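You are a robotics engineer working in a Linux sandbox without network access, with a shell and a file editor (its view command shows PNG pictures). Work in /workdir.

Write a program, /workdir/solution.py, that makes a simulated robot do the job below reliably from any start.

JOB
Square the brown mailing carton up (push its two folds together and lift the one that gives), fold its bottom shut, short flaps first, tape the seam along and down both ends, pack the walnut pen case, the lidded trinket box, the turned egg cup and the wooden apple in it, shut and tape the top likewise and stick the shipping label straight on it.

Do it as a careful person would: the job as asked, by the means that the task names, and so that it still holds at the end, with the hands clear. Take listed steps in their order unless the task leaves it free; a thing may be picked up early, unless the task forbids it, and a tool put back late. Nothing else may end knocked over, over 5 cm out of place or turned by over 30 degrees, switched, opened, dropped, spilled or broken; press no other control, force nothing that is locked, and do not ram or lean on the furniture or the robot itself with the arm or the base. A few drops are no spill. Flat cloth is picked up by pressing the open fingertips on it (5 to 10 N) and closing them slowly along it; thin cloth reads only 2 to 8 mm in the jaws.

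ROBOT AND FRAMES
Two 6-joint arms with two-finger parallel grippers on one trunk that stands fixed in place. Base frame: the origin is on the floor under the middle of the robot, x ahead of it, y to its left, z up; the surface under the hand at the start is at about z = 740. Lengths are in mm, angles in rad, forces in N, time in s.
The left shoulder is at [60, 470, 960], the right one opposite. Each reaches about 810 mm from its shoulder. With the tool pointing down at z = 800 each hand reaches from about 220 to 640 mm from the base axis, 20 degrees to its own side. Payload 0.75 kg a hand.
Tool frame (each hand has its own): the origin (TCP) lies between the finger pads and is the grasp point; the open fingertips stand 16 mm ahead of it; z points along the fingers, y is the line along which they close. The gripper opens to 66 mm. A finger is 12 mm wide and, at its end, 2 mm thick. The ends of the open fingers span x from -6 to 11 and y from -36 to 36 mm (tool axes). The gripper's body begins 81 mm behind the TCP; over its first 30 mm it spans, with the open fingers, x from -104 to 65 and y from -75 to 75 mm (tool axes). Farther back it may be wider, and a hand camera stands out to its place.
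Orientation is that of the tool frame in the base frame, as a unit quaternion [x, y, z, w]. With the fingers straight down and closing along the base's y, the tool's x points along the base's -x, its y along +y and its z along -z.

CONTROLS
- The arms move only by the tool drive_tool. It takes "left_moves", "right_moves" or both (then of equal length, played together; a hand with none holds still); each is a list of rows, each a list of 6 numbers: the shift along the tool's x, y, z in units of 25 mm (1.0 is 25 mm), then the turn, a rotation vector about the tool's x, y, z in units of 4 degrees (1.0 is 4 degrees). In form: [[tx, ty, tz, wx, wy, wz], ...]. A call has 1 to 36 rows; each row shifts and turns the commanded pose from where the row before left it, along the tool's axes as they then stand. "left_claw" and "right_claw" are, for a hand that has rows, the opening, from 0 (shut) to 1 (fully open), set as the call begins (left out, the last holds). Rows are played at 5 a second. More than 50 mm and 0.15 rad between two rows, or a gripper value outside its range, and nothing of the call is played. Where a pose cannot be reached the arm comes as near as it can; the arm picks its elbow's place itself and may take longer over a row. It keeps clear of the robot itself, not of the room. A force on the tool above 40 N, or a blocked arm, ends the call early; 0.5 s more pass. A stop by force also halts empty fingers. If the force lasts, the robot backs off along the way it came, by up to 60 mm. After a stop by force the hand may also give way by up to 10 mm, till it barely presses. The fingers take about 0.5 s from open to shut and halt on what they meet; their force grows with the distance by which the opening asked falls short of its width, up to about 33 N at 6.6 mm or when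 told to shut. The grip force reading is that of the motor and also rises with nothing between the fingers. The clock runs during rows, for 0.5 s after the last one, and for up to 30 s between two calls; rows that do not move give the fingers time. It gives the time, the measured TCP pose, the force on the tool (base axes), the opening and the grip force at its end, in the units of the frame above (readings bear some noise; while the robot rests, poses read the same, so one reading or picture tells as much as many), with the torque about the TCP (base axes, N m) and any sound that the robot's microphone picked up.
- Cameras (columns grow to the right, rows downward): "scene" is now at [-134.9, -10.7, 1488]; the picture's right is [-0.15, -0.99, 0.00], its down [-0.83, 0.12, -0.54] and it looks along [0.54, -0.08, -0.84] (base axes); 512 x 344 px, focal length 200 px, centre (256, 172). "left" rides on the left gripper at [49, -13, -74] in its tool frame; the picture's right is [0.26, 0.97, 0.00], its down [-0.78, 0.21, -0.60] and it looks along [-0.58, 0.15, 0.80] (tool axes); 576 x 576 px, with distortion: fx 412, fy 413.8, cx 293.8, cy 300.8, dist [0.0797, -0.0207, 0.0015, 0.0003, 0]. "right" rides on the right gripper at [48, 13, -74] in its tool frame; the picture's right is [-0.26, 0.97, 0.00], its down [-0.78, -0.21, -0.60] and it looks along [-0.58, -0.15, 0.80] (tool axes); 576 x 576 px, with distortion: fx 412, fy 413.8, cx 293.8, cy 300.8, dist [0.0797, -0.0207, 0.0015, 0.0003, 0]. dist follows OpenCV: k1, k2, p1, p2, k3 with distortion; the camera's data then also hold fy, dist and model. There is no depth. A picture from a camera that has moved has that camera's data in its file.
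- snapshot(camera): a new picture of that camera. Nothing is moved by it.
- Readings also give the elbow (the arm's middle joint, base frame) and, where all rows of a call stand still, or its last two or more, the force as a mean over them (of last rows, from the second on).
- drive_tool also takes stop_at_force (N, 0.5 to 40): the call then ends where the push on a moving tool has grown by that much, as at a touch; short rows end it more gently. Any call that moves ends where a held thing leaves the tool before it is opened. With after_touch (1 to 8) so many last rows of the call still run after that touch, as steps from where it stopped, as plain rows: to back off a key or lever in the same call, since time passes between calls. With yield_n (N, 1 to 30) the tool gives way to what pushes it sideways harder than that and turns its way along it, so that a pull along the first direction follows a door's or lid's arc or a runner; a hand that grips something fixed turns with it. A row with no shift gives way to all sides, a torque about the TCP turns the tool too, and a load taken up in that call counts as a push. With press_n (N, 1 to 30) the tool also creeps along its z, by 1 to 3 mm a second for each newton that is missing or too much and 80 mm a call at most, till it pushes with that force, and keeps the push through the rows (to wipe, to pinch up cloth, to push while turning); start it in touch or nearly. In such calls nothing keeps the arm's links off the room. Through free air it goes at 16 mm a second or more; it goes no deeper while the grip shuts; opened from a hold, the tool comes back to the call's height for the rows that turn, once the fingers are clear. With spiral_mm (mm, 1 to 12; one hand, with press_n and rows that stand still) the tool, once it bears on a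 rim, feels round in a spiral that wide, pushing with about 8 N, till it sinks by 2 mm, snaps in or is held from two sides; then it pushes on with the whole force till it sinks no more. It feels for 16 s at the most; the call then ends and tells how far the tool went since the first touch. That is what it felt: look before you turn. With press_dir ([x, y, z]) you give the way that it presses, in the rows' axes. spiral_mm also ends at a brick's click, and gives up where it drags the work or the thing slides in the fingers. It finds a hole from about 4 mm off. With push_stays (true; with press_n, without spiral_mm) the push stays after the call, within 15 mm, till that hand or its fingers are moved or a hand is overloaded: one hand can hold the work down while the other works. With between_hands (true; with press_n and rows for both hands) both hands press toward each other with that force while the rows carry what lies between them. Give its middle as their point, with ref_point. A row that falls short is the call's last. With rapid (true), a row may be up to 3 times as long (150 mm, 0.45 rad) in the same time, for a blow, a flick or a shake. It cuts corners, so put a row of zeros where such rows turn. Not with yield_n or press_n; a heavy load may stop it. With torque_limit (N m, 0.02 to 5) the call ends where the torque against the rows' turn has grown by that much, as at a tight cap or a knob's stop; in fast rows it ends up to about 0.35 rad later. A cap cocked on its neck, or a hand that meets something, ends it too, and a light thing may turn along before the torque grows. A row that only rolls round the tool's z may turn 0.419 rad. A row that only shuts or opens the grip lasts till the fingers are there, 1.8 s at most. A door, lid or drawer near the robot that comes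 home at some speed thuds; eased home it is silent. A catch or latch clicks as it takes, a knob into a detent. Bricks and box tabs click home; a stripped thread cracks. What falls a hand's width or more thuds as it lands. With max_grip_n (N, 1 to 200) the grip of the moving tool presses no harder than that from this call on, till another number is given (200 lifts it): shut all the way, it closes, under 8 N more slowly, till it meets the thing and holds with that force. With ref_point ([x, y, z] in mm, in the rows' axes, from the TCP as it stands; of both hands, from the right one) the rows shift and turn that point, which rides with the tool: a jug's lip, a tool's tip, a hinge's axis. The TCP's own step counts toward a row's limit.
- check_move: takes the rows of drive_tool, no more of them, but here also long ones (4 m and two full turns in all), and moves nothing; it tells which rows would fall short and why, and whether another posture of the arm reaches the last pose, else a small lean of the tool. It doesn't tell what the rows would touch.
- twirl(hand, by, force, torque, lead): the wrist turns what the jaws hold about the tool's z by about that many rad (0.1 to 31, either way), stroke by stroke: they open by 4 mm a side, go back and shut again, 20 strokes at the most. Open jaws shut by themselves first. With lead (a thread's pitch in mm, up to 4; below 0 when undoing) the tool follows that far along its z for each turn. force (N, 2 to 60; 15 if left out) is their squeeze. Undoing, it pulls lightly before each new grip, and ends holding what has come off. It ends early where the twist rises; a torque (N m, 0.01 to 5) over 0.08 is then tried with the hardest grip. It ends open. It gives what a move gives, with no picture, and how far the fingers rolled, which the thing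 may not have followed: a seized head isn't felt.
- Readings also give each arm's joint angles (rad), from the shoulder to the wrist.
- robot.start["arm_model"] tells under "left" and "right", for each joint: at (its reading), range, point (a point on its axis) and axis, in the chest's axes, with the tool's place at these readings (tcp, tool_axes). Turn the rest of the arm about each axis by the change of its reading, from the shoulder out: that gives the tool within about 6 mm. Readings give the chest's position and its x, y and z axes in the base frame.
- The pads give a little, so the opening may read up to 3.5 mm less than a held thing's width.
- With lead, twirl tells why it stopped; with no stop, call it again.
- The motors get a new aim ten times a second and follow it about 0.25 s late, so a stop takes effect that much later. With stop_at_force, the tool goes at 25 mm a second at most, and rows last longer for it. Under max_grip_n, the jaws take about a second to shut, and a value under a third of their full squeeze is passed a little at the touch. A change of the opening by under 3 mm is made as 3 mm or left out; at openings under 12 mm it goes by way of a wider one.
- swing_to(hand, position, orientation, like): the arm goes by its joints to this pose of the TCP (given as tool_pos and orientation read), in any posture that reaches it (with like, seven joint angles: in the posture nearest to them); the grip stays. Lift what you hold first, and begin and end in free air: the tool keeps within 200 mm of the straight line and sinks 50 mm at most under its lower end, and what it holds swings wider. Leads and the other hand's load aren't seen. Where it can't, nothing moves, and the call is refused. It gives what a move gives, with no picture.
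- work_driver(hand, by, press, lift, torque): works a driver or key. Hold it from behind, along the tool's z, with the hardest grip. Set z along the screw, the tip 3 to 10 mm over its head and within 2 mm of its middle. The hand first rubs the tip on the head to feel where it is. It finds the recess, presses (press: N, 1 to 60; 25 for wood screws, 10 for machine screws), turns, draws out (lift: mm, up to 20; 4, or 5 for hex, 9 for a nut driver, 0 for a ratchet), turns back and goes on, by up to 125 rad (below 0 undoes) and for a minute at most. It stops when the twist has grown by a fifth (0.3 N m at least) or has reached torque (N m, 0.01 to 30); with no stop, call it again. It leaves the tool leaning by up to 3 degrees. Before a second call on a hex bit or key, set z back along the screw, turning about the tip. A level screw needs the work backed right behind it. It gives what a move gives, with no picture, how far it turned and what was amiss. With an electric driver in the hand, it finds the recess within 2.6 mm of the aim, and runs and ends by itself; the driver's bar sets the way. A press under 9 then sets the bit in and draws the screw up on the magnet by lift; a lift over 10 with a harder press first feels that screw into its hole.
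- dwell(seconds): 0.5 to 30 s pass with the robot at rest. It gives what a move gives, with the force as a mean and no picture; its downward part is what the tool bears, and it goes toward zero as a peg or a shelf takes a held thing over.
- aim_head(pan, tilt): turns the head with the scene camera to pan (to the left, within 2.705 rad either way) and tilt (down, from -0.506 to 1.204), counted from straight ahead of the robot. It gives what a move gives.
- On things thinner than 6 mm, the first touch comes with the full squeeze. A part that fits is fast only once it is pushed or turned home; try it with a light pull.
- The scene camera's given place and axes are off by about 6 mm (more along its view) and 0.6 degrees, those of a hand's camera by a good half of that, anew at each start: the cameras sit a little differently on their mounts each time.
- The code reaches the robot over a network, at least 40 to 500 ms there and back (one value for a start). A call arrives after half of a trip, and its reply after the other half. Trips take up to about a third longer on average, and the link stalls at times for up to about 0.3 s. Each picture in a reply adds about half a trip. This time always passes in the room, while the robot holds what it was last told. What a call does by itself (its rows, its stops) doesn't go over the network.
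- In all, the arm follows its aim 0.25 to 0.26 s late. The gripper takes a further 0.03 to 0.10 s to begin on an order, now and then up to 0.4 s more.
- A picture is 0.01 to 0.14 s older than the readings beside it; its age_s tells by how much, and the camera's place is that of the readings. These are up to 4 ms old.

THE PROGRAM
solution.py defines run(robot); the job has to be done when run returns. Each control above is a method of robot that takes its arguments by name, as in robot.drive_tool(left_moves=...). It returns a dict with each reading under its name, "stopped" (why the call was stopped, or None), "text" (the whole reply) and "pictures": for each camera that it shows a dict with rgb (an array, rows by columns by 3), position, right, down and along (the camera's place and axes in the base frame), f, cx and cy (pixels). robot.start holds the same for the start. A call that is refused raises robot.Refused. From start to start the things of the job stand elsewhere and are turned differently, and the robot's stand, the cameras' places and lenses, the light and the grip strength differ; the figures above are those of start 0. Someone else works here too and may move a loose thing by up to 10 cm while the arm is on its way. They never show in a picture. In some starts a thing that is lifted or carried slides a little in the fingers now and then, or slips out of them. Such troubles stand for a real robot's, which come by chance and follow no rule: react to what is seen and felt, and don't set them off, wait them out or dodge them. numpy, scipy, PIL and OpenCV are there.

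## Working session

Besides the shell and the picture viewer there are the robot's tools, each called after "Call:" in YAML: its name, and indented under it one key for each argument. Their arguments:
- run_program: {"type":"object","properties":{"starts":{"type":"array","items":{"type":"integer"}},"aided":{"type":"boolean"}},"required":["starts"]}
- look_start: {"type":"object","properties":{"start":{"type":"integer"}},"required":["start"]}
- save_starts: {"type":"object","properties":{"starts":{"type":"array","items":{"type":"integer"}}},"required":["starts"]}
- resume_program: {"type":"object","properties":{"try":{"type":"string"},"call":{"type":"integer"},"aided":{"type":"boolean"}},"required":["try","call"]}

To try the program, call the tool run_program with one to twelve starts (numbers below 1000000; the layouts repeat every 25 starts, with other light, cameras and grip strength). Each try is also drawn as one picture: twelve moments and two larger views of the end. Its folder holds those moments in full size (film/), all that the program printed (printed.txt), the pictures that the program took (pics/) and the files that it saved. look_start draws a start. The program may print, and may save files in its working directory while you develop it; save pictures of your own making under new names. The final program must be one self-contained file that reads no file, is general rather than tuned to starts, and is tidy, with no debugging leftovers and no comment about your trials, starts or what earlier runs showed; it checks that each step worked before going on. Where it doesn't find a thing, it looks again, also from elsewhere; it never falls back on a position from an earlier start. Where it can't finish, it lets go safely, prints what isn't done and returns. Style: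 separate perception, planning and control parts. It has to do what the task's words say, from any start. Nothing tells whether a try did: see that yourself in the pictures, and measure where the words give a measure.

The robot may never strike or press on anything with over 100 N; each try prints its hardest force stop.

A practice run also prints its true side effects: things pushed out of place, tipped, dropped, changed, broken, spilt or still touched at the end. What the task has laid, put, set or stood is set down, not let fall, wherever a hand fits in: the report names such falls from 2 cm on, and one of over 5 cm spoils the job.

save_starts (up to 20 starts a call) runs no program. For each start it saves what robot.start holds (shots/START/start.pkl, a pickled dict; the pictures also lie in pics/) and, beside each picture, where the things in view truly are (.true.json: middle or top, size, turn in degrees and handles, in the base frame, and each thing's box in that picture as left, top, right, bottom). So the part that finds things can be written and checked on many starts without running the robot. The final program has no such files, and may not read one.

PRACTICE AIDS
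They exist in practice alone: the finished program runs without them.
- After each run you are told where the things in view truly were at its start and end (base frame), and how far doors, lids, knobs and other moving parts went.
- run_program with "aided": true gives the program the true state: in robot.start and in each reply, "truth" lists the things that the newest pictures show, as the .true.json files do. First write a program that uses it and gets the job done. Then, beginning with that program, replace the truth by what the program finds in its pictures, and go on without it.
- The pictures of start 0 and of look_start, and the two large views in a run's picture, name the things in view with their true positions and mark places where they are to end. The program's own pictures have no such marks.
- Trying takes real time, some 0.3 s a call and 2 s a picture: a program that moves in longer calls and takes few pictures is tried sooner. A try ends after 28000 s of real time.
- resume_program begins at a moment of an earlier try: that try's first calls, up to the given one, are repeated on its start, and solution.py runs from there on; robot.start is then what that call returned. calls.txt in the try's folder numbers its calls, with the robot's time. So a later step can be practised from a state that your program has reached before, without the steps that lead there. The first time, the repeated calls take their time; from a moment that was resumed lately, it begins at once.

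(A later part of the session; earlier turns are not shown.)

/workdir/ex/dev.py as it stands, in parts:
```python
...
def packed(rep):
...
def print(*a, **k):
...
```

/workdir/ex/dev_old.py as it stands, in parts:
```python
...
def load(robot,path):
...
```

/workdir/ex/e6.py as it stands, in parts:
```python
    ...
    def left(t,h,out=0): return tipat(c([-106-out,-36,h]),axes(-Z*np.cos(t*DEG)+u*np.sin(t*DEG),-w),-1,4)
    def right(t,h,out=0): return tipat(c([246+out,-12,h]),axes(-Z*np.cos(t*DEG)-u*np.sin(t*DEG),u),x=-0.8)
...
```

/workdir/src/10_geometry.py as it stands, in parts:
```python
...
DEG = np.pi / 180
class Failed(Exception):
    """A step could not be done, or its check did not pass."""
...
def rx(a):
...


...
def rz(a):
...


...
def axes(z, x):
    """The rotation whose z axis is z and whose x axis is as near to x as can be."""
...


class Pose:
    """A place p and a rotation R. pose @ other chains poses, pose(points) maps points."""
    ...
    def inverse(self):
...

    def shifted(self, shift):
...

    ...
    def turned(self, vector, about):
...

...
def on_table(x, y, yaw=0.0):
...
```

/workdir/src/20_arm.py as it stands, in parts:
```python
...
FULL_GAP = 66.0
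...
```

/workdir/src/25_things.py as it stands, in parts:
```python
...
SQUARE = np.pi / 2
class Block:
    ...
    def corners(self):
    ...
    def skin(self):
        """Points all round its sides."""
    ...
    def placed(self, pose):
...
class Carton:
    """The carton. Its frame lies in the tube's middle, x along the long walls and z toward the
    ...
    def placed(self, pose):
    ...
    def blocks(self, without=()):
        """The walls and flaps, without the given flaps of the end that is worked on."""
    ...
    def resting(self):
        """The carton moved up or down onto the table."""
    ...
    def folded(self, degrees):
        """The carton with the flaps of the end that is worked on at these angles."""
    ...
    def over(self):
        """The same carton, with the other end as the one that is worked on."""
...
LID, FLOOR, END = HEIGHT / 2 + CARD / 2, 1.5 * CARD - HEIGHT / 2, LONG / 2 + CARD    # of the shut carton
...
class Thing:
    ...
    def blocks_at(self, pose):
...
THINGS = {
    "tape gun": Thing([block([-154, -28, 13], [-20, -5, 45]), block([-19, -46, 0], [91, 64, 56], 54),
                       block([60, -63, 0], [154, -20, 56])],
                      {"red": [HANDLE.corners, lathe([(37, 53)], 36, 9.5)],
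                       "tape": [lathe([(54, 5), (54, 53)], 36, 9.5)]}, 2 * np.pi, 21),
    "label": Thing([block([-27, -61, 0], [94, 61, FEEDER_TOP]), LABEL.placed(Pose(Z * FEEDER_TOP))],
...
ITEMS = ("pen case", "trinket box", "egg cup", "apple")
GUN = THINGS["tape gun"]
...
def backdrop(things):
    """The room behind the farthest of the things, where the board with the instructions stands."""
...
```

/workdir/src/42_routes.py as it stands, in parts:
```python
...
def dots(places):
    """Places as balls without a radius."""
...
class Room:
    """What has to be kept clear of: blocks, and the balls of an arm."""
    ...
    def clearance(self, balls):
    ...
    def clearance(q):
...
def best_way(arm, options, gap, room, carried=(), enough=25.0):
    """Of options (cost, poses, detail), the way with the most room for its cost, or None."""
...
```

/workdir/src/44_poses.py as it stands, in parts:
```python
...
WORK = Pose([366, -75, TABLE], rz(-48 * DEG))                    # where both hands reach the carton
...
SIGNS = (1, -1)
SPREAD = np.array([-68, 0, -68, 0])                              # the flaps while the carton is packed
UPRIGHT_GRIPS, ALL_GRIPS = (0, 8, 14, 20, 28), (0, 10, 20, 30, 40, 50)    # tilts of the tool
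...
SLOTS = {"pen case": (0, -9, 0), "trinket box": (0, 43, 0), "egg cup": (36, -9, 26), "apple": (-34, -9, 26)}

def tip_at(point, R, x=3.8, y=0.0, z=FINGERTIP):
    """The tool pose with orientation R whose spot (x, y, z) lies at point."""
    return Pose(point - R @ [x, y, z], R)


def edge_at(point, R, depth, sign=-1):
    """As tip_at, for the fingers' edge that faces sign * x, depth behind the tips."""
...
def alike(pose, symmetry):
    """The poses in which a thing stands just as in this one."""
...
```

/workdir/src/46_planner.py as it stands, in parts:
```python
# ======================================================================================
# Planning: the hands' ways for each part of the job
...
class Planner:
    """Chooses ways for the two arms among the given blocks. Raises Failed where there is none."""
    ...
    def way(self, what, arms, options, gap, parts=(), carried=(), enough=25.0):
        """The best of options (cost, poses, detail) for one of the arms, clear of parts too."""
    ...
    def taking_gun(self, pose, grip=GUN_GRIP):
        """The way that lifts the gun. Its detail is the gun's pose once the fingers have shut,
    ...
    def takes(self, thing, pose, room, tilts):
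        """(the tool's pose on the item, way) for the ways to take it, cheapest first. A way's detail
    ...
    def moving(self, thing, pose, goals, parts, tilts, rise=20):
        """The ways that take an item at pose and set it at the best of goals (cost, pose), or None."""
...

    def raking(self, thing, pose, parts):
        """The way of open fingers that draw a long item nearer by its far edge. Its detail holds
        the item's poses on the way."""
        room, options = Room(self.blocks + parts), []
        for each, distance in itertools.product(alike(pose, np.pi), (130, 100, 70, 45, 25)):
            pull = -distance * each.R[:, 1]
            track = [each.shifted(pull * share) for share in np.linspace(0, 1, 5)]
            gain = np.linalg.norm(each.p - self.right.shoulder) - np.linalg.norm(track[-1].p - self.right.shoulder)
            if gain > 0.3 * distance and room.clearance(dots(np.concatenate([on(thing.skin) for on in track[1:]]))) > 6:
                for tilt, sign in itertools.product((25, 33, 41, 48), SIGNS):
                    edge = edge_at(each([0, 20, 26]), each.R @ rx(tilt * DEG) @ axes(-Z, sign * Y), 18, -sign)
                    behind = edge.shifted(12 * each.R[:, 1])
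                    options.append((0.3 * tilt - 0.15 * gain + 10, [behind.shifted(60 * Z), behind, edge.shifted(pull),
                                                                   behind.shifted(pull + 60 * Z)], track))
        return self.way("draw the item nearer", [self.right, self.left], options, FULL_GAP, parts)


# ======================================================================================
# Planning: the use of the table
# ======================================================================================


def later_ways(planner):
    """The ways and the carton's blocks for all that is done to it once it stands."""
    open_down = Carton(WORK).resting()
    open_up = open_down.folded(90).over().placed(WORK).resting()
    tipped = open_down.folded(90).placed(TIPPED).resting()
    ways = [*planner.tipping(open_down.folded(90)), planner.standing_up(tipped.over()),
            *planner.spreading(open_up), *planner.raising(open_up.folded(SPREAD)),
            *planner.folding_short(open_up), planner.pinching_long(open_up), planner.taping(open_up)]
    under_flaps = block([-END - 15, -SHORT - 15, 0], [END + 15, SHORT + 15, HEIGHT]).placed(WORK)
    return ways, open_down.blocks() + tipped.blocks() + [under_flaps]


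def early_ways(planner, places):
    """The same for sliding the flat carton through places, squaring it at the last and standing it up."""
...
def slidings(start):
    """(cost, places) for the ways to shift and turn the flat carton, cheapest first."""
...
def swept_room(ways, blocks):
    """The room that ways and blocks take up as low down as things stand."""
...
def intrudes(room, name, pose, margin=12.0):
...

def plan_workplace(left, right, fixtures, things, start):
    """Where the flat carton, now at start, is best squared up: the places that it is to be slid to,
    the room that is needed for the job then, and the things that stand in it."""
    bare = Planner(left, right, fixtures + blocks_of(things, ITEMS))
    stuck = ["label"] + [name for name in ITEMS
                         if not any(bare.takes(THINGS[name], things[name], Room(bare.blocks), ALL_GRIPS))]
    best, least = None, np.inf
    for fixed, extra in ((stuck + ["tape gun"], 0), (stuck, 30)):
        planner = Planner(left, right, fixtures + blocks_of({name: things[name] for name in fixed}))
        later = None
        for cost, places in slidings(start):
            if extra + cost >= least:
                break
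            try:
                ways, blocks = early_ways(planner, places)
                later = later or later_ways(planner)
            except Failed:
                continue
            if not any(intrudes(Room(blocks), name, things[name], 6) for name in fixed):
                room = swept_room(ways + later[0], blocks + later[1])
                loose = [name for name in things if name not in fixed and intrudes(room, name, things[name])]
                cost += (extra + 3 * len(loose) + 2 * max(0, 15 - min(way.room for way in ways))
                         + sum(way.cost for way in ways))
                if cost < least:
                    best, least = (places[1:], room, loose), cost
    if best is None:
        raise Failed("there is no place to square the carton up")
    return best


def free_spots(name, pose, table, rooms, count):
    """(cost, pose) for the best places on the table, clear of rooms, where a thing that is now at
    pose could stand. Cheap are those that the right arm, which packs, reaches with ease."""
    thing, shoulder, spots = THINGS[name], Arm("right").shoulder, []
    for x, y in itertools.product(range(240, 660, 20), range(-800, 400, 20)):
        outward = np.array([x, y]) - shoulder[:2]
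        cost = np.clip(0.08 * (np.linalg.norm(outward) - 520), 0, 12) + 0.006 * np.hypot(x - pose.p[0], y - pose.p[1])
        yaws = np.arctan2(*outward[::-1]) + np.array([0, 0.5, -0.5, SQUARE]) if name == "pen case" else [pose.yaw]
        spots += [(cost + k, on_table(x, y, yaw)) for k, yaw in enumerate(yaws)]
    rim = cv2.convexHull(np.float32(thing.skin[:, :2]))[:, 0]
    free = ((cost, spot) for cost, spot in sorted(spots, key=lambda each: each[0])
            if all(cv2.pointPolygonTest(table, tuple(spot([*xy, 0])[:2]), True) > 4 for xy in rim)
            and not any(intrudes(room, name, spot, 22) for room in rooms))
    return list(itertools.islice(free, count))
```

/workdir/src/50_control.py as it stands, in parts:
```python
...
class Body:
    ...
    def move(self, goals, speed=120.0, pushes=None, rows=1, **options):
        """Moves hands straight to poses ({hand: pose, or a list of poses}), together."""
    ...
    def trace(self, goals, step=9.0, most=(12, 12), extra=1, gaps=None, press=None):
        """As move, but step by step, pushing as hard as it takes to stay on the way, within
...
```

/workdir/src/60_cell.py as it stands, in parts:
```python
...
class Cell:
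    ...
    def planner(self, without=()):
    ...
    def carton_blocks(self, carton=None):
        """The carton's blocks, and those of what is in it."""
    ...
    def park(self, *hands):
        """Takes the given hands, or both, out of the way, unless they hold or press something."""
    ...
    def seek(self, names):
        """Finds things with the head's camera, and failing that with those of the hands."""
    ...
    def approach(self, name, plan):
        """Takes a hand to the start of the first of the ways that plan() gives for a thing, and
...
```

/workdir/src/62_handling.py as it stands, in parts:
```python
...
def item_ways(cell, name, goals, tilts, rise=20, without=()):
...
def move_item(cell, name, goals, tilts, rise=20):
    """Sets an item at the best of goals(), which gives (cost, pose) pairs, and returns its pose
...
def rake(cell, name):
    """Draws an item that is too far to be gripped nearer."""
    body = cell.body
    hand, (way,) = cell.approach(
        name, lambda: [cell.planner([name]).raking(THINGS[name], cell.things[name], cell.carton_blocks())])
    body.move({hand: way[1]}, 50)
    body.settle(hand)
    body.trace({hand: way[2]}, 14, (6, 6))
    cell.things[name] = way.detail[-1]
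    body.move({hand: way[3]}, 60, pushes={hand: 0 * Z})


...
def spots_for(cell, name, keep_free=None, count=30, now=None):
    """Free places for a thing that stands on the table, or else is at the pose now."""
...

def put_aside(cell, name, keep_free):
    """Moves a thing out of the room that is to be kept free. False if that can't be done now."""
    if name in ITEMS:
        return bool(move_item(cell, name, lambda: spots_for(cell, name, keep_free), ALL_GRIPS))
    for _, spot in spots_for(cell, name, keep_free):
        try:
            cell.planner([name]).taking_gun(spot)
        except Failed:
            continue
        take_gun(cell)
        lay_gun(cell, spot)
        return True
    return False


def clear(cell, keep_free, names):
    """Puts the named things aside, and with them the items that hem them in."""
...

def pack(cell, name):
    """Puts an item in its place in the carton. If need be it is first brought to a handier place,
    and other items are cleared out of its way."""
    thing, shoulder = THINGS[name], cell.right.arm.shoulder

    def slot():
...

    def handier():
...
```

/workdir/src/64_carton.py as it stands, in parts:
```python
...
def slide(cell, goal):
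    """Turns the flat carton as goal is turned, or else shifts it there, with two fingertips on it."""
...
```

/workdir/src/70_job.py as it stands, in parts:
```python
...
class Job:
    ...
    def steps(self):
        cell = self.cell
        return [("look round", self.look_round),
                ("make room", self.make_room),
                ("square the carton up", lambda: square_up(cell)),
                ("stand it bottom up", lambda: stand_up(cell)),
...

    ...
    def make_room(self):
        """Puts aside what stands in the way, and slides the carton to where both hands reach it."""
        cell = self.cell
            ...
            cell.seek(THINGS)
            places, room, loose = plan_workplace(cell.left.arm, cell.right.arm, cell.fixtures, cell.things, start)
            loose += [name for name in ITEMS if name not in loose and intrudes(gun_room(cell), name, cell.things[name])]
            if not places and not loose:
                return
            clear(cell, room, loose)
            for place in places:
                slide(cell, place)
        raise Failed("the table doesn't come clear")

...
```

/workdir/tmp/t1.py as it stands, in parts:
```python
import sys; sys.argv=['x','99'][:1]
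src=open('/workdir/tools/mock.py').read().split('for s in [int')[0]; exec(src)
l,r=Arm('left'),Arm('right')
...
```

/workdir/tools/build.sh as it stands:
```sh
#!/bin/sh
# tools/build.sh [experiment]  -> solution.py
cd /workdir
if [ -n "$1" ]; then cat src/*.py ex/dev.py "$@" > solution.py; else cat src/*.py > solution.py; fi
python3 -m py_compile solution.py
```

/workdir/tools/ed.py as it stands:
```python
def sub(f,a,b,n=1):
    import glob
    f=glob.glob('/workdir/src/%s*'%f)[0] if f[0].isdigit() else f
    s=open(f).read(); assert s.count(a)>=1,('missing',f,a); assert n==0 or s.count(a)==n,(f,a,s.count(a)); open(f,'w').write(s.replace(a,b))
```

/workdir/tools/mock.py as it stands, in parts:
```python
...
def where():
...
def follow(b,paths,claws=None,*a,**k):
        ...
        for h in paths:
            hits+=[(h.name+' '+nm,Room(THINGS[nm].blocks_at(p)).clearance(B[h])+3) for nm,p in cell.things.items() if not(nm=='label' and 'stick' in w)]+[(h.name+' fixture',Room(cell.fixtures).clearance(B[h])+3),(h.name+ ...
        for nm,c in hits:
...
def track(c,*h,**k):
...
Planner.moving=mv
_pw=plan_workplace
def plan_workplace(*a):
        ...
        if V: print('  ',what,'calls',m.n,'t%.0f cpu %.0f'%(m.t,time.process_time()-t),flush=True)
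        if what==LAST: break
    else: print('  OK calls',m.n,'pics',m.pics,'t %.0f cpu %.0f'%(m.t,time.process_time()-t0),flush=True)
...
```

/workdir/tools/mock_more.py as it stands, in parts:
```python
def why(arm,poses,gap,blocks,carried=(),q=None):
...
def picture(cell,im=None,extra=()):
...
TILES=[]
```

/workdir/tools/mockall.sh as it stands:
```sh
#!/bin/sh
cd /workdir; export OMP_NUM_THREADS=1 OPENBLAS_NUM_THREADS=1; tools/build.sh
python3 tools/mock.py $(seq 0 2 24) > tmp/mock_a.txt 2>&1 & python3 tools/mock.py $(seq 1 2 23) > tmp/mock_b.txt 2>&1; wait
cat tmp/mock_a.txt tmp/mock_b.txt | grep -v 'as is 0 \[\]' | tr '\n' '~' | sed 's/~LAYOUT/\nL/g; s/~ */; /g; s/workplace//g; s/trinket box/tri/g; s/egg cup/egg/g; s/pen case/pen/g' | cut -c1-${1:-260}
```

View /workdir/tmp/m.png

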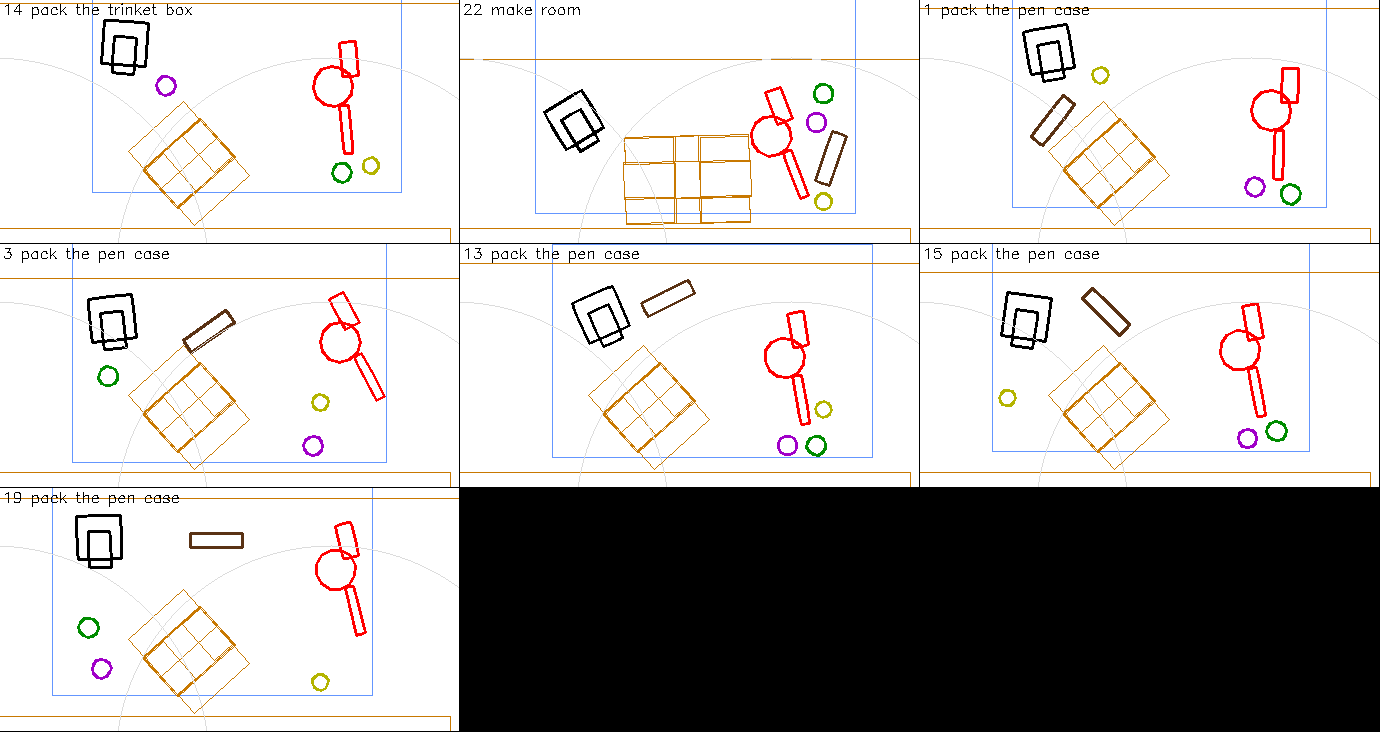

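```bash
cd /workdir && cat > tmp/e.py <<'E'
exec(open('/workdir/tools/ed.py').read())
s=open('/workdir/src/62_handling.py').read()
a=s.index('def pack(cell')
s=s[:a]+'''def fetch(cell, name, goals, tilts, rise=20):
    """As move_item, but if need be the item is first brought to a handier place, and other items
    are cleared out of its way."""
    thing, shoulder = THINGS[name], cell.right.arm.shoulder

    def handier():
        now = cell.things[name].p
        return [(cost, spot) for cost, spot in spots_for(cell, name, count=400) if np.linalg.norm(spot.p - now) > 30
                and np.linalg.norm(spot.p - shoulder) < max(np.linalg.norm(now - shoulder) - 25, 560)]

    for _ in range(6):
        cell.park()
        cell.track()
        cell.seek([each for each in ITEMS if each in cell.things])
        pose = move_item(cell, name, goals, tilts, rise)
        if pose:
            return pose
        if move_item(cell, name, handier, ALL_GRIPS):
            continue
        ways, passed = item_ways(cell, name, handier(), ALL_GRIPS, without=ITEMS), [cell.things[name]]
        if not ways and thing.symmetry:
            ways = cell.planner(ITEMS).raking(thing, cell.things[name], cell.carton_blocks())
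            passed = ways and ways[0].detail
        if not ways:
            return None
        keep_free = swept_room(ways[:1], [part for each in passed for part in thing.blocks_at(each)])
        others = [each for each in ITEMS if each in cell.things and each != name
                  and intrudes(keep_free, each, cell.things[each])]
        if others:
            clear(cell, keep_free, others)
        elif thing.symmetry:
            rake(cell, name)
    return None


def bring_near(cell, name, keep_free):
    """Brings an item near the right arm, as far as that can be done, if it couldn't be packed from where it is."""
    carton = open_carton().folded(1.2 * SPREAD)
    if not cell.planner(ITEMS).moving(THINGS[name], cell.things[name], slot(carton, name), carton.blocks(),
                                      UPRIGHT_GRIPS, 100):
        fetch(cell, name, lambda: [(cost, spot) for cost, spot in spots_for(cell, name, keep_free)
                                   if np.linalg.norm(spot.p - cell.right.arm.shoulder) < 620], ALL_GRIPS)


def pack(cell, name):
    """Puts an item in its place in the carton."""
    if not fetch(cell, name, lambda: slot(cell.carton, name), UPRIGHT_GRIPS, 100):
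        raise Failed(f"the {name} can't be brought to the carton")
    cell.packed[name] = cell.carton.pose.inverse() @ cell.things.pop(name)


'''
open('/workdir/src/62_handling.py','w').write(s)
sub('62','''    hand, (way,) = cell.approach(
        name, lambda: [cell.planner([name]).raking(THINGS[name], cell.things[name], cell.carton_blocks())])
''','''    ready = cell.approach(name, lambda: cell.planner([name]).raking(THINGS[name], cell.things[name], cell.carton_blocks()))
    if not ready:
        return
    hand, (way,) = ready
''')
sub('46','''        """The way of open fingers that draw a long item nearer by its far edge. Its detail holds
        the item's poses on the way."""''','''        """A list with the way, if there is one, of open fingers that draw a long item nearer by its far
        edge. Its detail holds the item's poses on the way."""''')
sub('46','''        return self.way("draw the item nearer", [self.right, self.left], options, FULL_GAP, parts)
''','''        return list(filter(None, (best_way(arm, options, FULL_GAP, room) for arm in (self.right, self.left))))[:1]
''')
sub('44','''def tip_at(''','''def open_carton():
    """The carton as it stands to be packed."""
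    return Carton(WORK).folded(90).over().placed(WORK).resting()


def slot(carton, name):
    """An item's place in the carton, as a list of goals (cost, pose)."""
    return [(0, carton.pose @ Pose(np.add(SLOTS[name], FLOOR * Z)))]


def tip_at(''')
sub('46','''    open_down = Carton(WORK).resting()
    open_up = open_down.folded(90).over().placed(WORK).resting()
''','''    open_down, open_up = Carton(WORK).resting(), open_carton()
''')
sub('70','''            if not places and not loose:
                return
            clear(cell, room, loose)
            for place in places:
                slide(cell, place)
''','''            if not places and not loose and not far:
                return
            clear(cell, room, loose)
            for place in places:
                slide(cell, place)
            while far and not places:
                bring_near(cell, far.pop(), room)
''')
sub('70','''        cell = self.cell
        for _ in range(4):
            cell.park()
            start''','''        cell, far = self.cell, list(ITEMS)
        for _ in range(6):
            cell.park()
            start''')
sub('70','''"""Puts aside what stands in the way, and slides the carton to where both hands reach it."""''','''"""Puts aside what stands in the way, slides the carton to where both hands reach it, and
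        fetches the items that would be out of reach behind it."""''')
E
python tmp/e.py; python tools/mock.py 14 22 1 3 13 15 19 | grep -v "as is 0 \[\]"| cut -c1-200
```

```text
LAYOUT 14
   workplace as is 0 ['apple', 'egg cup'] 0s
   HIT right pen case -1 rake:2154<fetch:2289
   workplace as is 0 ['pen case'] 0s
  OK calls 623 pics 144 t 1188 cpu 19
LAYOUT 22
   workplace [(378, -215, -89)] ['tape gun', 'trinket box', 'apple', 'pen case', 'egg cup'] 1s
  FAILED make room : there is no way to put the tape gun aside @ make_room:2726 > clear:2254
LAYOUT 1
   workplace [(408, -176, -86)] ['trinket box', 'apple', 'pen case'] 4s
   workplace as is 0 ['pen case'] 0s
  OK calls 620 pics 137 t 1168 cpu 21
LAYOUT 3
   workplace [(376, -106, -87)] ['tape gun', 'trinket box', 'egg cup'] 4s
  FAILED pack the pen case : the pen case can't be brought to the carton @ <lambda>:2702 > pack:2305
LAYOUT 13
   workplace [(402, -140, -94)] ['trinket box', 'apple', 'egg cup'] 1s
  FAILED pack the pen case : the pen case can't be brought to the carton @ <lambda>:2702 > pack:2305
LAYOUT 15
   workplace [(382, -118, -90)] ['trinket box', 'apple'] 1s
  OK calls 580 pics 122 t 1077 cpu 12
LAYOUT 19
   workplace [(402, -155, -82)] ['tape gun', 'egg cup'] 2s
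  FAILED pack the pen case : the pen case can't be brought to the carton @ <lambda>:2702 > pack:2305
```

```bash
cd /workdir && cat > tmp/t4.py <<'E'
import sys,os; lays=sys.argv[1:]; os.environ['LAST']='make room'
src=open('/workdir/tools/mock.py').read()
src=src.replace("if what==LAST: break","if what==LAST: dbg(job.cell); break")
def dbg(cell):
    TILES.append(picture(cell)); th=THINGS['pen case']; pose=cell.things['pen case']; blocks=cell.planner(['pen case']).blocks+cell.carton_blocks(); room=Room(blocks); r=cell.right.arm
    for each in alike(pose,np.pi):
        if each.R[:,1]@(each.p-r.shoulder)<0: continue
        for d in (25,45,70): print('  track',d,round(room.clearance(dots(each.shifted(-d*each.R[:,1])(th.skin)))))
        for tilt,sign in itertools.product((25,41,48),SIGNS):
            edge = edge_at(each([0, 20, 26]), each.R @ rx(tilt * DEG) @ axes(-Z, sign * Y), 18, -sign); behind = edge.shifted(12 * each.R[:, 1])
            print(tilt,sign,end=''); why(r,[behind.shifted(60*Z),behind,edge.shifted(-25*each.R[:,1])],66,blocks)
exec(src)
E
python tmp/t4.py 3 13 19 22 | cut -c1-170
```

```text
LAYOUT 3
   workplace [(376, -106, -87)] ['tape gun', 'trinket box', 'egg cup'] 4s
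   workplace as is 0 [] 0s
   workplace as is 0 [] 0s
  track 25 2
  track 45 0
  track 70 0
25 1      right sp-10 q5 0.9 b1/37 69 low139 | sp-9 q5 0.8 b23/14 65 low79 | sp-8 q5 0.6 b23/14 44 low79
25 -1      right sp40 q5 0.9 b3/28 61 low127 | sp24 q5 0.8 b3/28 61 low67 | sp57 q5 0.7 b23/4 49 low67
41 1      right sp-1 q5 0.4 b1/37 71 low103 | sp4 q5 0.3 b20/28 32 low43 | sp22 q5 0.1 b20/28 32 low43
41 -1      right sp77 q5 0.4 b1/37 71 low105 | sp54 q5 0.3 b20/33 40 low45 | sp76 q5 0.2 b20/33 33 low45
48 1      right sp20 q5 0.2 b1/37 71 low87 | sp59 q5 0.1 b20/28 15 low27 | sp68 q5 0.1 b20/29 15 low27
48 -1      right sp84 q5 0.2 b1/37 71 low94 | sp59 q5 0.1 b20/33 29 low34 | sp78 q5 -0.0 b20/33 22 low34
LAYOUT 13
   workplace [(402, -140, -94)] ['trinket box', 'apple', 'egg cup'] 1s
   workplace as is 0 [] 0s
   workplace as is 0 [] 0s
  track 25 56
  track 45 51
  track 70 29
25 1      right far | far | far
25 -1      right far | far | far
41 1      right far | far | sp4 q5 0.4 b20/28 35 low43
41 -1      right far | far | sp20 q5 0.5 b7/22 63 low45
48 1      right sp2 q5 0.5 b3/0 31 low87 | sp-6 q5 0.4 b3/0 31 low27 | sp24 q5 0.2 b20/28 18 low27
48 -1      right sp13 q5 0.5 b3/9 31 low94 | sp-11 q5 0.5 b3/9 31 low34 | sp30 q5 0.2 b23/33 56 low34
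LAYOUT 19
   workplace [(402, -155, -82)] ['tape gun', 'egg cup'] 2s
   workplace as is 0 [] 0s
   workplace as is 0 [] 0s
  track 25 95
  track 45 75
  track 70 50
25 1      right far | far | far
25 -1      right far | far | far
41 1      right far | far | sp11 q5 0.7 b23/29 33 low43
41 -1      right far | far | sp7 q5 0.7 b20/32 60 low45
48 1      right sp4 q5 0.8 b3/0 61 low87 | sp-21 q5 0.7 b20/29 34 low27 | sp19 q5 0.6 b23/29 16 low27
48 -1      right sp-4 q5 0.8 b3/9 61 low94 | sp-30 q5 0.7 b3/0 61 low34 | sp18 q5 0.6 b20/32 50 low34
LAYOUT 22
   workplace [(378, -215, -89)] ['tape gun', 'trinket box', 'apple', 'pen case', 'egg cup'] 1s
  FAILED make room : there is no way to put the tape gun aside @ make_room:2726 > clear:2254
```

View /workdir/tmp/m.png

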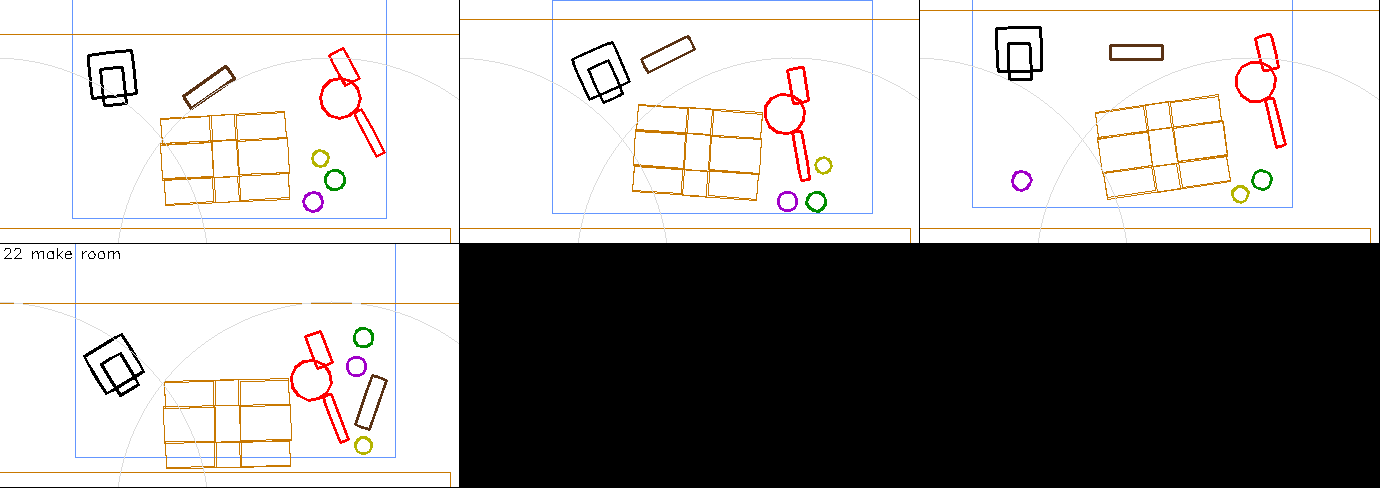

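```bash
cd /workdir && cat > tmp/e.py <<'E'
exec(open('/workdir/tools/ed.py').read())
s=open('/workdir/src/46_planner.py').read()
a=s.index('    def raking('); b=s.index('# ======',a)
s=s[:a]+'''    def raking(self, thing, pose, parts):
        """A list with the way, if there is one, of shut fingers that hook behind one end of a long item
        and swing it nearer. Its detail holds the item's poses on the way."""

        def remote(pose):    # how far the wrist has to go to grip it
            return min(np.linalg.norm(pose(170 * end * X) - self.right.shoulder) for end in SIGNS)

        room, options = Room(self.blocks + parts), []
        for each, end, angle in itertools.product(alike(pose, np.pi), SIGNS, (55, 40, 25)):
            track = [each.turned(-end * a * DEG * Z, each(-60 * end * X)) for a in np.linspace(0, angle, 5)]
            gain = remote(each) - remote(track[-1])
            if gain > angle and room.clearance(dots(np.concatenate([on(thing.skin) for on in track[1:]]))) > 4:
                for tilt, skew, sign in itertools.product((15, 25, 35, 45, 52), (0, 25, -25), SIGNS):
                    hook = edge_at(np.array([52 * end, 20, 26]), rz(skew * DEG) @ rx(tilt * DEG) @ axes(-Z, sign * Y), 16, -sign)
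                    behind = hook.shifted(8 * Y)
                    poses = [(each @ behind).shifted(55 * Z), each @ behind, *[on @ hook for on in track[1:]],
                             (track[-1] @ behind).shifted(55 * Z)]
                    options.append((0.5 * tilt + 0.1 * abs(skew) - 0.1 * gain, poses, track))
        return list(filter(None, [best_way(self.right, options, 0, room, enough=15)]))


'''+s[b:]
open('/workdir/src/46_planner.py','w').write(s)
sub('62','''    body.trace({hand: way[2]}, 14, (6, 6))
    cell.things[name] = way.detail[-1]
    body.move({hand: way[3]}, 60, pushes={hand: 0 * Z})
''','''    body.trace({hand: way[2:-1]}, 14, (6, 8))
    cell.things[name] = way.detail[-1]
    body.move({hand: way[-1]}, 60, pushes={hand: 0 * Z})
''')
sub('62','"""Draws an item that is too far to be gripped nearer."""','"""Swings an item that is too far to be gripped nearer."""')
sub('tools/mock.py',"_pw=plan_workplace","""_rk=Planner.raking
def rk(p,*a):
    r=_rk(p,*a)
    if 'approach' in where(): print('   rake',r and (round(r[0].room),round(np.arccos(-r[0][1].R[2,2])/DEG),round((r[0].detail[-1].yaw-r[0].detail[0].yaw)/DEG)))
    return r
Planner.raking=rk
_pw=plan_workplace""")
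sub('tools/mock.py',"for nm,p in cell.things.items() if not(nm=='label' and 'stick' in w)]","for nm,p in cell.things.items() if not(nm=='label' and 'stick' in w or nm=='pen case' and 'rake' in w)]")
E
python tmp/e.py; python tools/mock.py 14 3 13 19 2 4| grep -v "as is 0 \[\]"| cut -c1-200
```

```text
LAYOUT 14
   workplace as is 0 ['apple', 'egg cup'] 0s
   rake (34, 35, -40)
   rake (34, 35, -40)
   workplace as is 0 ['pen case'] 0s
   rake (20, 15, 55)
   rake (20, 15, 55)
  OK calls 623 pics 139 t 1165 cpu 18
LAYOUT 3
   workplace [(376, -106, -87)] ['tape gun', 'trinket box', 'egg cup'] 4s
   rake (26, 25, -40)
   rake (26, 25, -40)
  OK calls 628 pics 133 t 1191 cpu 21
LAYOUT 13
   workplace [(402, -140, -94)] ['trinket box', 'apple', 'egg cup'] 1s
   rake (6, 52, -55)
   rake (6, 52, -55)
  OK calls 607 pics 128 t 1143 cpu 15
LAYOUT 19
   workplace [(402, -155, -82)] ['tape gun', 'egg cup'] 2s
   rake (26, 45, -55)
   rake (26, 45, -55)
   workplace as is 0 ['pen case'] 0s
  FAILED pack the pen case : the pen case can't be brought to the carton @ <lambda>:2706 > pack:2309
LAYOUT 2
   workplace [(420, -61, -96), (390, -140, -96)] ['apple', 'egg cup'] 3s
   rake (28, 35, -55)
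   rake (28, 35, -55)
   workplace as is 0 ['pen case'] 0s
  OK calls 651 pics 149 t 1228 cpu 22
LAYOUT 4
   workplace as is 0 ['trinket box', 'apple', 'egg cup'] 1s
   rake (15, 35, 55)
   rake (15, 35, 55)
   rake (28, 15, -25)
   rake (28, 15, -25)
   rake (12, 15, -25)
   rake (12, 15, -25)
   workplace as is 0 ['pen case'] 0s
  OK calls 648 pics 145 t 1226 cpu 23
```

```bash
cd /workdir && cat > tmp/e.py <<'E'
exec(open('/workdir/tools/ed.py').read())
sub('46','''        return list(filter(None, [best_way(self.right, options, 0, room, enough=15)]))
''','''        return list(filter(None, [best_way(self.right, options, 0, room, enough=15)]))

    def packs_from(self, name, pose, rakes=1):
        """Whether an item at pose can be packed once the carton stands open, or at least be moved by the right hand."""
        thing, carton = THINGS[name], open_carton().folded(1.2 * SPREAD)
        parts = carton.blocks()
        return (any(take.arm is self.right and take.room > 8
                    for _, take in self.takes(thing, pose, Room(self.blocks + parts), ALL_GRIPS))
                or bool(self.moving(thing, pose, slot(carton, name), parts, UPRIGHT_GRIPS, 100))
                or any(way.room > 8 and self.packs_from(name, way.detail[-1], 0)
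                       for way in (self.raking(thing, pose, parts) if thing.symmetry and rakes else ())))
''')
s=open('/workdir/src/62_handling.py').read()
a=s.index('def bring_near'); b=s.index('def pack(cell')
s=s[:a]+s[b:]
open('/workdir/src/62_handling.py','w').write(s)
sub('62','''def put_aside(cell, name, keep_free):''','''def good_spots(cell, name, keep_free):
    """The free places from which an item can be packed later on."""
    planner = cell.planner(ITEMS)
    return [(cost, spot) for cost, spot in spots_for(cell, name, keep_free) if planner.packs_from(name, spot, 0)]


def put_aside(cell, name, keep_free):''')
sub('62','''        return bool(move_item(cell, name, lambda: spots_for(cell, name, keep_free), ALL_GRIPS))
''','''        return any(move_item(cell, name, lambda: spots(cell, name, keep_free), ALL_GRIPS) for spots in (good_spots, spots_for))
''')
sub('70','''            if not places and not loose and not far:
                return
            clear(cell, room, loose)
            for place in places:
                slide(cell, place)
            while far and not places:
                bring_near(cell, far.pop(), room)
''','''            clear(cell, room, loose)
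            for place in places:
                slide(cell, place)
            if not places and not loose:
                far = [name for name in unfetched if not cell.planner(ITEMS).packs_from(name, cell.things[name])]
                if not far:
                    return
                unfetched.remove(far[0])
                fetch(cell, far[0], lambda: good_spots(cell, far[0], room), ALL_GRIPS)
''')
sub('70','cell, far = self.cell, list(ITEMS)\n        for _ in range(6)','cell, unfetched = self.cell, list(ITEMS)\n        for _ in range(8)')
E
python tmp/e.py; tools/mockall.sh 330
```

```text
LAYOUT 0;  [(428, -185, -87)] ['tri', 'apple', 'pen', 'egg'] 5s; OK calls 596 pics 115 t 1118 cpu 17
L 2;  [(420, -61, -96), (390, -140, -96)] ['apple', 'egg'] 3s; rake (19, 35, -40); rake (19, 35, -40); OK calls 621 pics 135 t 1151 cpu 19
L 4;  as is 0 ['tri', 'apple', 'egg'] 1s; rake (15, 35, 55); rake (15, 35, 55); OK calls 588 pics 116 t 1108 cpu 16
L 6;  as is 0 ['tri', 'egg'] 1s; OK calls 597 pics 129 t 1144 cpu 16
L 8;  [(389, -164, -83), (390, -110, -83)] ['tri', 'apple', 'egg'] 2s; OK calls 604 pics 126 t 1125 cpu 14
L 10;  [(378, -110, -80)] ['tri', 'apple'] 1s; OK calls 591 pics 123 t 1112 cpu 14
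L 12;  [(411, -96, -81)] ['apple', 'egg'] 4s; rake (23, 35, -40); rake (23, 35, -40); OK calls 621 pics 137 t 1177 cpu 23
L 14;  as is 0 ['apple', 'egg'] 0s; rake (24, 35, -40); rake (24, 35, -40); OK calls 599 pics 129 t 1132 cpu 16
L 16;  [(402, -200, -90)] ['tri', 'apple', 'pen', 'egg'] 1s; OK calls 593 pics 115 t 1115 cpu 14
L 18;  [(364, -152, -98)] ['tri', 'pen', 'egg'] 2s; OK calls 604 pics 128 t 1137 cpu 24
L 20;  as is 0 ['tri', 'apple', 'pen', 'egg'] 1s; OK calls 580 pics 112 t 1106 cpu 14
L 22;  [(378, -215, -89)] ['tape gun', 'tri', 'apple', 'pen', 'egg'] 1s; FAILED make room : there is no way to put the tape gun aside @ make_room:2735 > clear:2274
L 24;  as is 0 ['tri', 'apple', 'egg'] 1s; HIT right label -7 move_item:2145<<genexpr>:2254; HIT right label -6 begin:1960<put_down:2151; OK calls 580 pics 116 t 1096 cpu 14
L 1;  [(408, -176, -86)] ['tri', 'apple', 'pen'] 4s; OK calls 621 pics 137 t 1177 cpu 21
L 3;  [(376, -106, -87)] ['tape gun', 'tri', 'egg'] 4s; rake (20, 25, -40); rake (20, 25, -40); OK calls 624 pics 133 t 1179 cpu 20
L 5;  [(378, -185, -92)] ['tri', 'apple'] 1s; OK calls 577 pics 118 t 1071 cpu 13
L 7;  [(378, -110, -94)] ['tri', 'apple', 'pen', 'egg'] 2s; OK calls 604 pics 115 t 1138 cpu 16
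L 9;  as is 0 ['tri', 'apple', 'egg'] 2s; HIT right fixture -1 stand_up:2432<<module>:88; OK calls 581 pics 116 t 1107 cpu 17
L 11;  [(418, -289, -81), (402, -185, -81)] ['tri', 'apple', 'pen', 'egg'] 4s; OK calls 609 pics 118 t 1148 cpu 18
L 13;  [(402, -140, -94)] ['tri', 'apple', 'egg'] 2s; rake (6, 52, -55); rake (6, 52, -55); OK calls 607 pics 128 t 1143 cpu 15
L 15;  [(382, -118, -90)] ['tri', 'apple'] 1s; OK calls 580 pics 122 t 1077 cpu 13
L 17;  as is 0 ['tri', 'apple', 'pen'] 1s; OK calls 571 pics 111 t 1074 cpu 12
L 19;  [(402, -155, -82)] ['tape gun', 'egg'] 2s; rake (24, 45, -25); rake (24, 45, -25); OK calls 628 pics 137 t 1203 cpu 19
L 21;  as is 0 ['tri', 'apple', 'egg'] 1s; rake (23, 35, -40); rake (23, 35, -40); OK calls 594 pics 121 t 1114 cpu 13
L 23;  [(392, -139, -91), (378, -125, -91)] ['apple', 'pen', 'egg'] 2s; OK calls 589 pics 117 t 1102 cpu 14; 
```

```bash
cd /workdir; cat > tmp/t4.py <<'E'
import sys,os; os.environ['LAST']='look round'
src=open('/workdir/tools/mock.py').read()
src=src.replace("if what==LAST: break","if what==LAST: dbg(job.cell); break")
def dbg(cell):
    print({n:(p.p[:2].round().tolist(),round(p.yaw/DEG)) for n,p in cell.things.items()},cell.table)
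    places,room,loose=plan_workplace(cell.left.arm,cell.right.arm,cell.fixtures,cell.things,cell.carton.place)
    im=picture(cell)
    def px(p): p=np.array(p,float)[...,:2]; return np.stack([(450-p[...,1])*.36,(820-p[...,0])*.36],-1).astype(np.int32)
    for b in room.other: cv2.circle(im,tuple(px(b[:2]).tolist()),int(b[3]*.36),(200,255,200))
    TILES.append(cv2.resize(im,None,fx=2,fy=2))
    sp=spots_for(cell,'tape gun',room); print([(round(c),s.p[:2].tolist()) for c,s in sp])
    for c,s in sp[:8]:
        try: print(cell.planner(['tape gun']).taking_gun(s).room)
        except Failed as e: print('no')
    P=Planner(cell.left.arm,cell.right.arm,cell.fixtures); G=Room(GUN.blocks_at(cell.things['tape gun']))
    ways,blocks=later_ways(P); print([round(G.clearance(np.concatenate(w.balls))) for w in ways], Room(blocks).clearance(dots(cell.things['tape gun'](GUN.skin))))
    for c,pl in slidings(cell.carton.place)[::3]:
        try: ways,blocks=early_ways(P,pl); print(pl[-1].p[:2],[round(G.clearance(np.concatenate(w.balls))) for w in ways], round(Room(blocks).clearance(dots(cell.things['tape gun'](GUN.skin)))))
        except Failed: pass
exec(src)
E
python tmp/t4.py 22 | cut -c1-400
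```

```text
LAYOUT 22
{'tape gun': ([411.0, -436.0], 21), 'label': ([458.0, 116.0], 31), 'trinket box': ([290.0, 137.0], -1), 'apple': ([529.0, -15.0], 80), 'pen case': ([560.0, -150.0], -64), 'egg cup': ([313.0, 62.0], 44)} [[ 228.  240.]
 [ 228. -648.]
 [ 892. -648.]
 [ 892.  240.]]
   workplace [(378, -215, -89)] ['tape gun', 'trinket box', 'apple', 'pen case', 'egg cup'] 1s
[]
[349, -17, 183, 357, 230, 362, 109, 342, 112, 374, 25] 119.80557969446701
[ 378. -140.] [326, -38, 254, 95] 4
[ 402. -155.] [308, -40, 229, 75] 4
[ 402. -170.] [293, -40, 218, 60] 3
[ 378. -110.] [355, -26, 277, 123] 9
[ 402. -125.] [337, -40, 252, 104] 5
[ 390. -110.] [353, -26, 271, 120] 9
[ 402. -110.] [351, -27, 265, 118] 7
[ 414. -185.] [277, -33, 200, 44] 2
[ 426. -170.] [290, -40, 204, 57] 3
[ 426. -125.] [334, -36, 241, 102] 5
[ 414. -200.] [263, -23, 189, 30] -1
[ 390. -215.] [252, -23, 189, 23] -2
[ 414. -215.] [248, -15, 178, 16] -2
```

View /workdir/tmp/m.png

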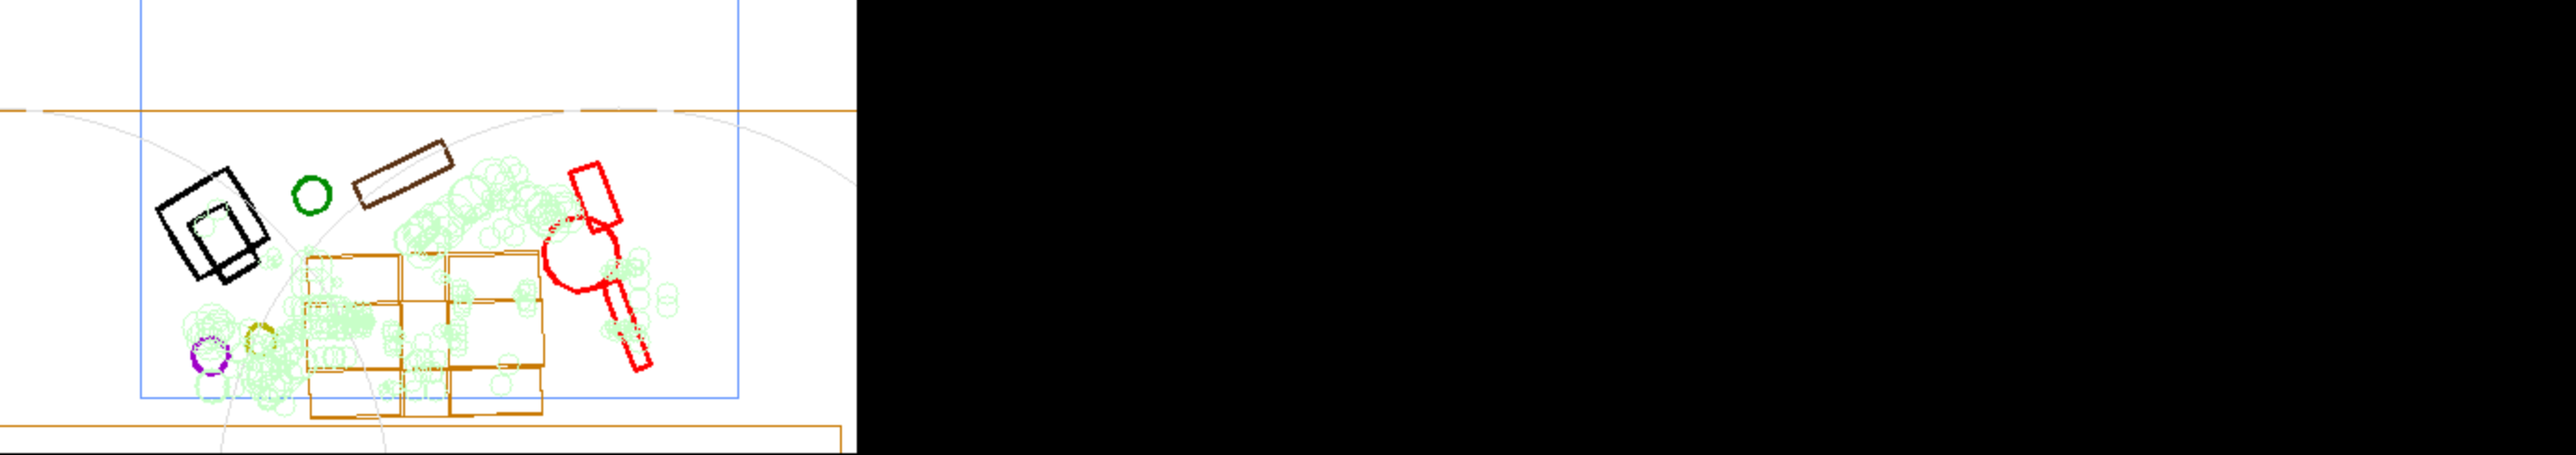

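View /workdir/start0/pics/000_scene.png

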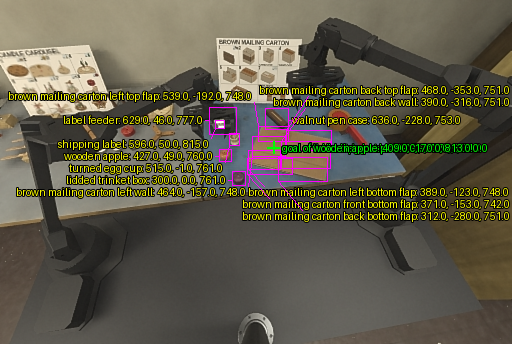

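```bash
cd /workdir && cat > tmp/e.py <<'E'
exec(open('/workdir/tools/ed.py').read())
sub('46','def plan_workplace(left, right, fixtures, things, start):','def plan_workplace(left, right, fixtures, table, things, start):')
sub('46','''                if cost < least:
''','''                if cost < least and ("tape gun" not in loose or len(free_spots("tape gun", things["tape gun"], table, [room], 4)) > 3):
''')
sub('46','''        yaws = np.arctan2(*outward[::-1]) + np.array([0, 0.5, -0.5, SQUARE]) if name == "pen case" else [pose.yaw]
        spots += [(cost + k, on_table(x, y, yaw)) for k, yaw in enumerate(yaws)]
    rim = cv2.convexHull(np.float32(thing.skin[:, :2]))[:, 0]
''','''        yaws = {"pen case": np.arctan2(*outward[::-1]) + np.array([0, 0.5, -0.5, SQUARE]),
                "tape gun": pose.yaw + np.array([0, 0.2, -0.2]) * (np.hypot(x - pose.p[0], y - pose.p[1]) < 200)}
        spots += [(cost + k, on_table(x, y, yaw)) for k, yaw in enumerate(yaws.get(name, [pose.yaw]))]
    rim = cv2.convexHull(np.float32(thing.skin[thing.skin[:, 2] < 1, :2]))[:, 0]
''')
sub('46','''np.array([0, 0.2, -0.2]) * (np.hypot(x - pose.p[0], y - pose.p[1]) < 200)}''','''np.array([0, 0.2, -0.2] if outward[1] < 150 else [])}''')
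sub('70','cell.fixtures, cell.things, start)','cell.fixtures, cell.table, cell.things, start)')
E
python tmp/e.py; python tools/mock.py -v 22 3 19 | cut -c1-200 | grep -v "calls\|moving"; python tools/mock.py 22 | tail -1
```

```text
LAYOUT 22
   workplace [(378, -215, -89)] ['tape gun', 'trinket box', 'apple', 'pen case', 'egg cup'] 2s
   HIT right fixture -1 lay_gun:2193<put_aside:2262
   gz 0.67 11 lay_gun:2193<put_aside:2262
   HIT right fixture -22 lay_gun:2197<put_aside:2262
  FAILED make room : there is no way to put the pen case aside @ make_room:2736 > clear:2275
LAYOUT 3
   workplace [(376, -106, -87)] ['tape gun', 'trinket box', 'egg cup'] 5s
   gz 0.50 6 lay_gun:2193<put_aside:2262
   workplace as is 0 [] 0s
   workplace as is 0 [] 0s
   gz 0.54 32 begin:1961<run_tape:2570
   gz 0.25 13 begin:1961<run_tape:2570
   gz 0.20 11 lay_gun:2193<tape:2755
   gz 0.50 40 lay_gun:2193<tape:2755
   rake (20, 25, -40)
   rake (20, 25, -40)
   gz 0.52 36 begin:1961<run_tape:2570
   gz 0.21 9 begin:1961<run_tape:2570
   gz 0.12 11 lay_gun:2193<tape:2755
   gz 0.53 33 lay_gun:2193<tape:2755
LAYOUT 19
   workplace [(402, -155, -82)] ['tape gun', 'egg cup'] 4s
   gz 0.50 7 lay_gun:2193<put_aside:2262
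   workplace as is 0 [] 0s
   workplace as is 0 [] 0s
   gz 0.53 39 begin:1961<run_tape:2570
   gz 0.15 9 begin:1961<run_tape:2570
   gz 0.22 11 lay_gun:2193<tape:2755
   gz 0.50 33 lay_gun:2193<tape:2755
   rake (24, 45, -25)
   rake (24, 45, -25)
   gz 0.54 34 begin:1961<run_tape:2570
   gz 0.16 14 begin:1961<run_tape:2570
   gz 0.14 19 lay_gun:2193<tape:2755
   gz 0.55 39 lay_gun:2193<tape:2755
  FAILED make room : there is no way to put the pen case aside @ make_room:2736 > clear:2275
```

```bash
cd /workdir && python - <<'E'
import glob,json,pickle
exec(''.join(open(f).read() for f in sorted(glob.glob('/workdir/src/*.py'))))
L=pickle.load(open('tmp/lay2.pkl','rb'))
for k in range(25):
    fs=glob.glob('shots/%d/pics/*scene*.true.json'%k)
    T={n:on_table(*v) for n,v in L[k]['things'].items()}
    b=backdrop(T).corners[:,0].min()
    t=json.load(open(fs[0])) if fs else []
    t=t if isinstance(t,list) else t.get('things',t)
    print(k,round(b),[(x['name'][:12],x.get('centre'),x.get('size')) for x in t if 'leaf' in x['name'] or 'board' in x['name']], L[k]['table'].min(0), L[k]['table'].max(0))
E
```

```text
0 754 [] [ 252. -752.] [892. 152.]
1 797 [] [ 244. -680.] [892. 192.]
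2 750 [] [ 244. -672.] [892. 208.]
3 725 [] [ 212. -624.] [892. 248.]
4 754 [] [ 259.99994 -679.99994] [891.9998  199.99994]
5 721 [] [ 204.      -719.99994] [891.9999  151.99994]
6 742 [] [ 232.02396 -674.9963 ] [892.3611  215.27948]
7 700 [] [ 180.      -759.99994] [883.9999  103.99994]
8 755 [] [ 236. -672.] [740. 200.]
9 793 [] [ 244.      -679.99994] [891.9999  207.99994]
10 736 [] [ 244.      -687.99994] [891.9999  191.99994]
11 749 [] [ 247.74338 -807.4281 ] [894.73914 112.6543 ]
12 821 [] [ 292.00012 -639.99994] [892.      247.99994]
13 765 [] [ 228. -696.] [820. 192.]
14 809 [] [ 284. -664.] [892. 192.]
15 742 [] [ 244.      -631.99994] [891.9999  247.99994]
16 737 [] [ 244. -808.] [892.  80.]
17 771 [] [ 243.0276 -712.5216] [901.77954 194.77374]
18 674 [] [ 220. -640.] [892. 248.]
19 790 [] [ 244.      -583.99994] [843.9999  303.99994]
20 742 [] [ 252.      -703.99994] [891.9999  199.99994]
21 795 [] [ 236. -680.] [828. 200.]
22 655 [] [ 228.      -647.99994] [891.9999  239.99994]
23 740 [] [ 252.      -679.99994] [843.9999  199.99994]
24 738 [] [ 244. -680.] [892. 200.]
```

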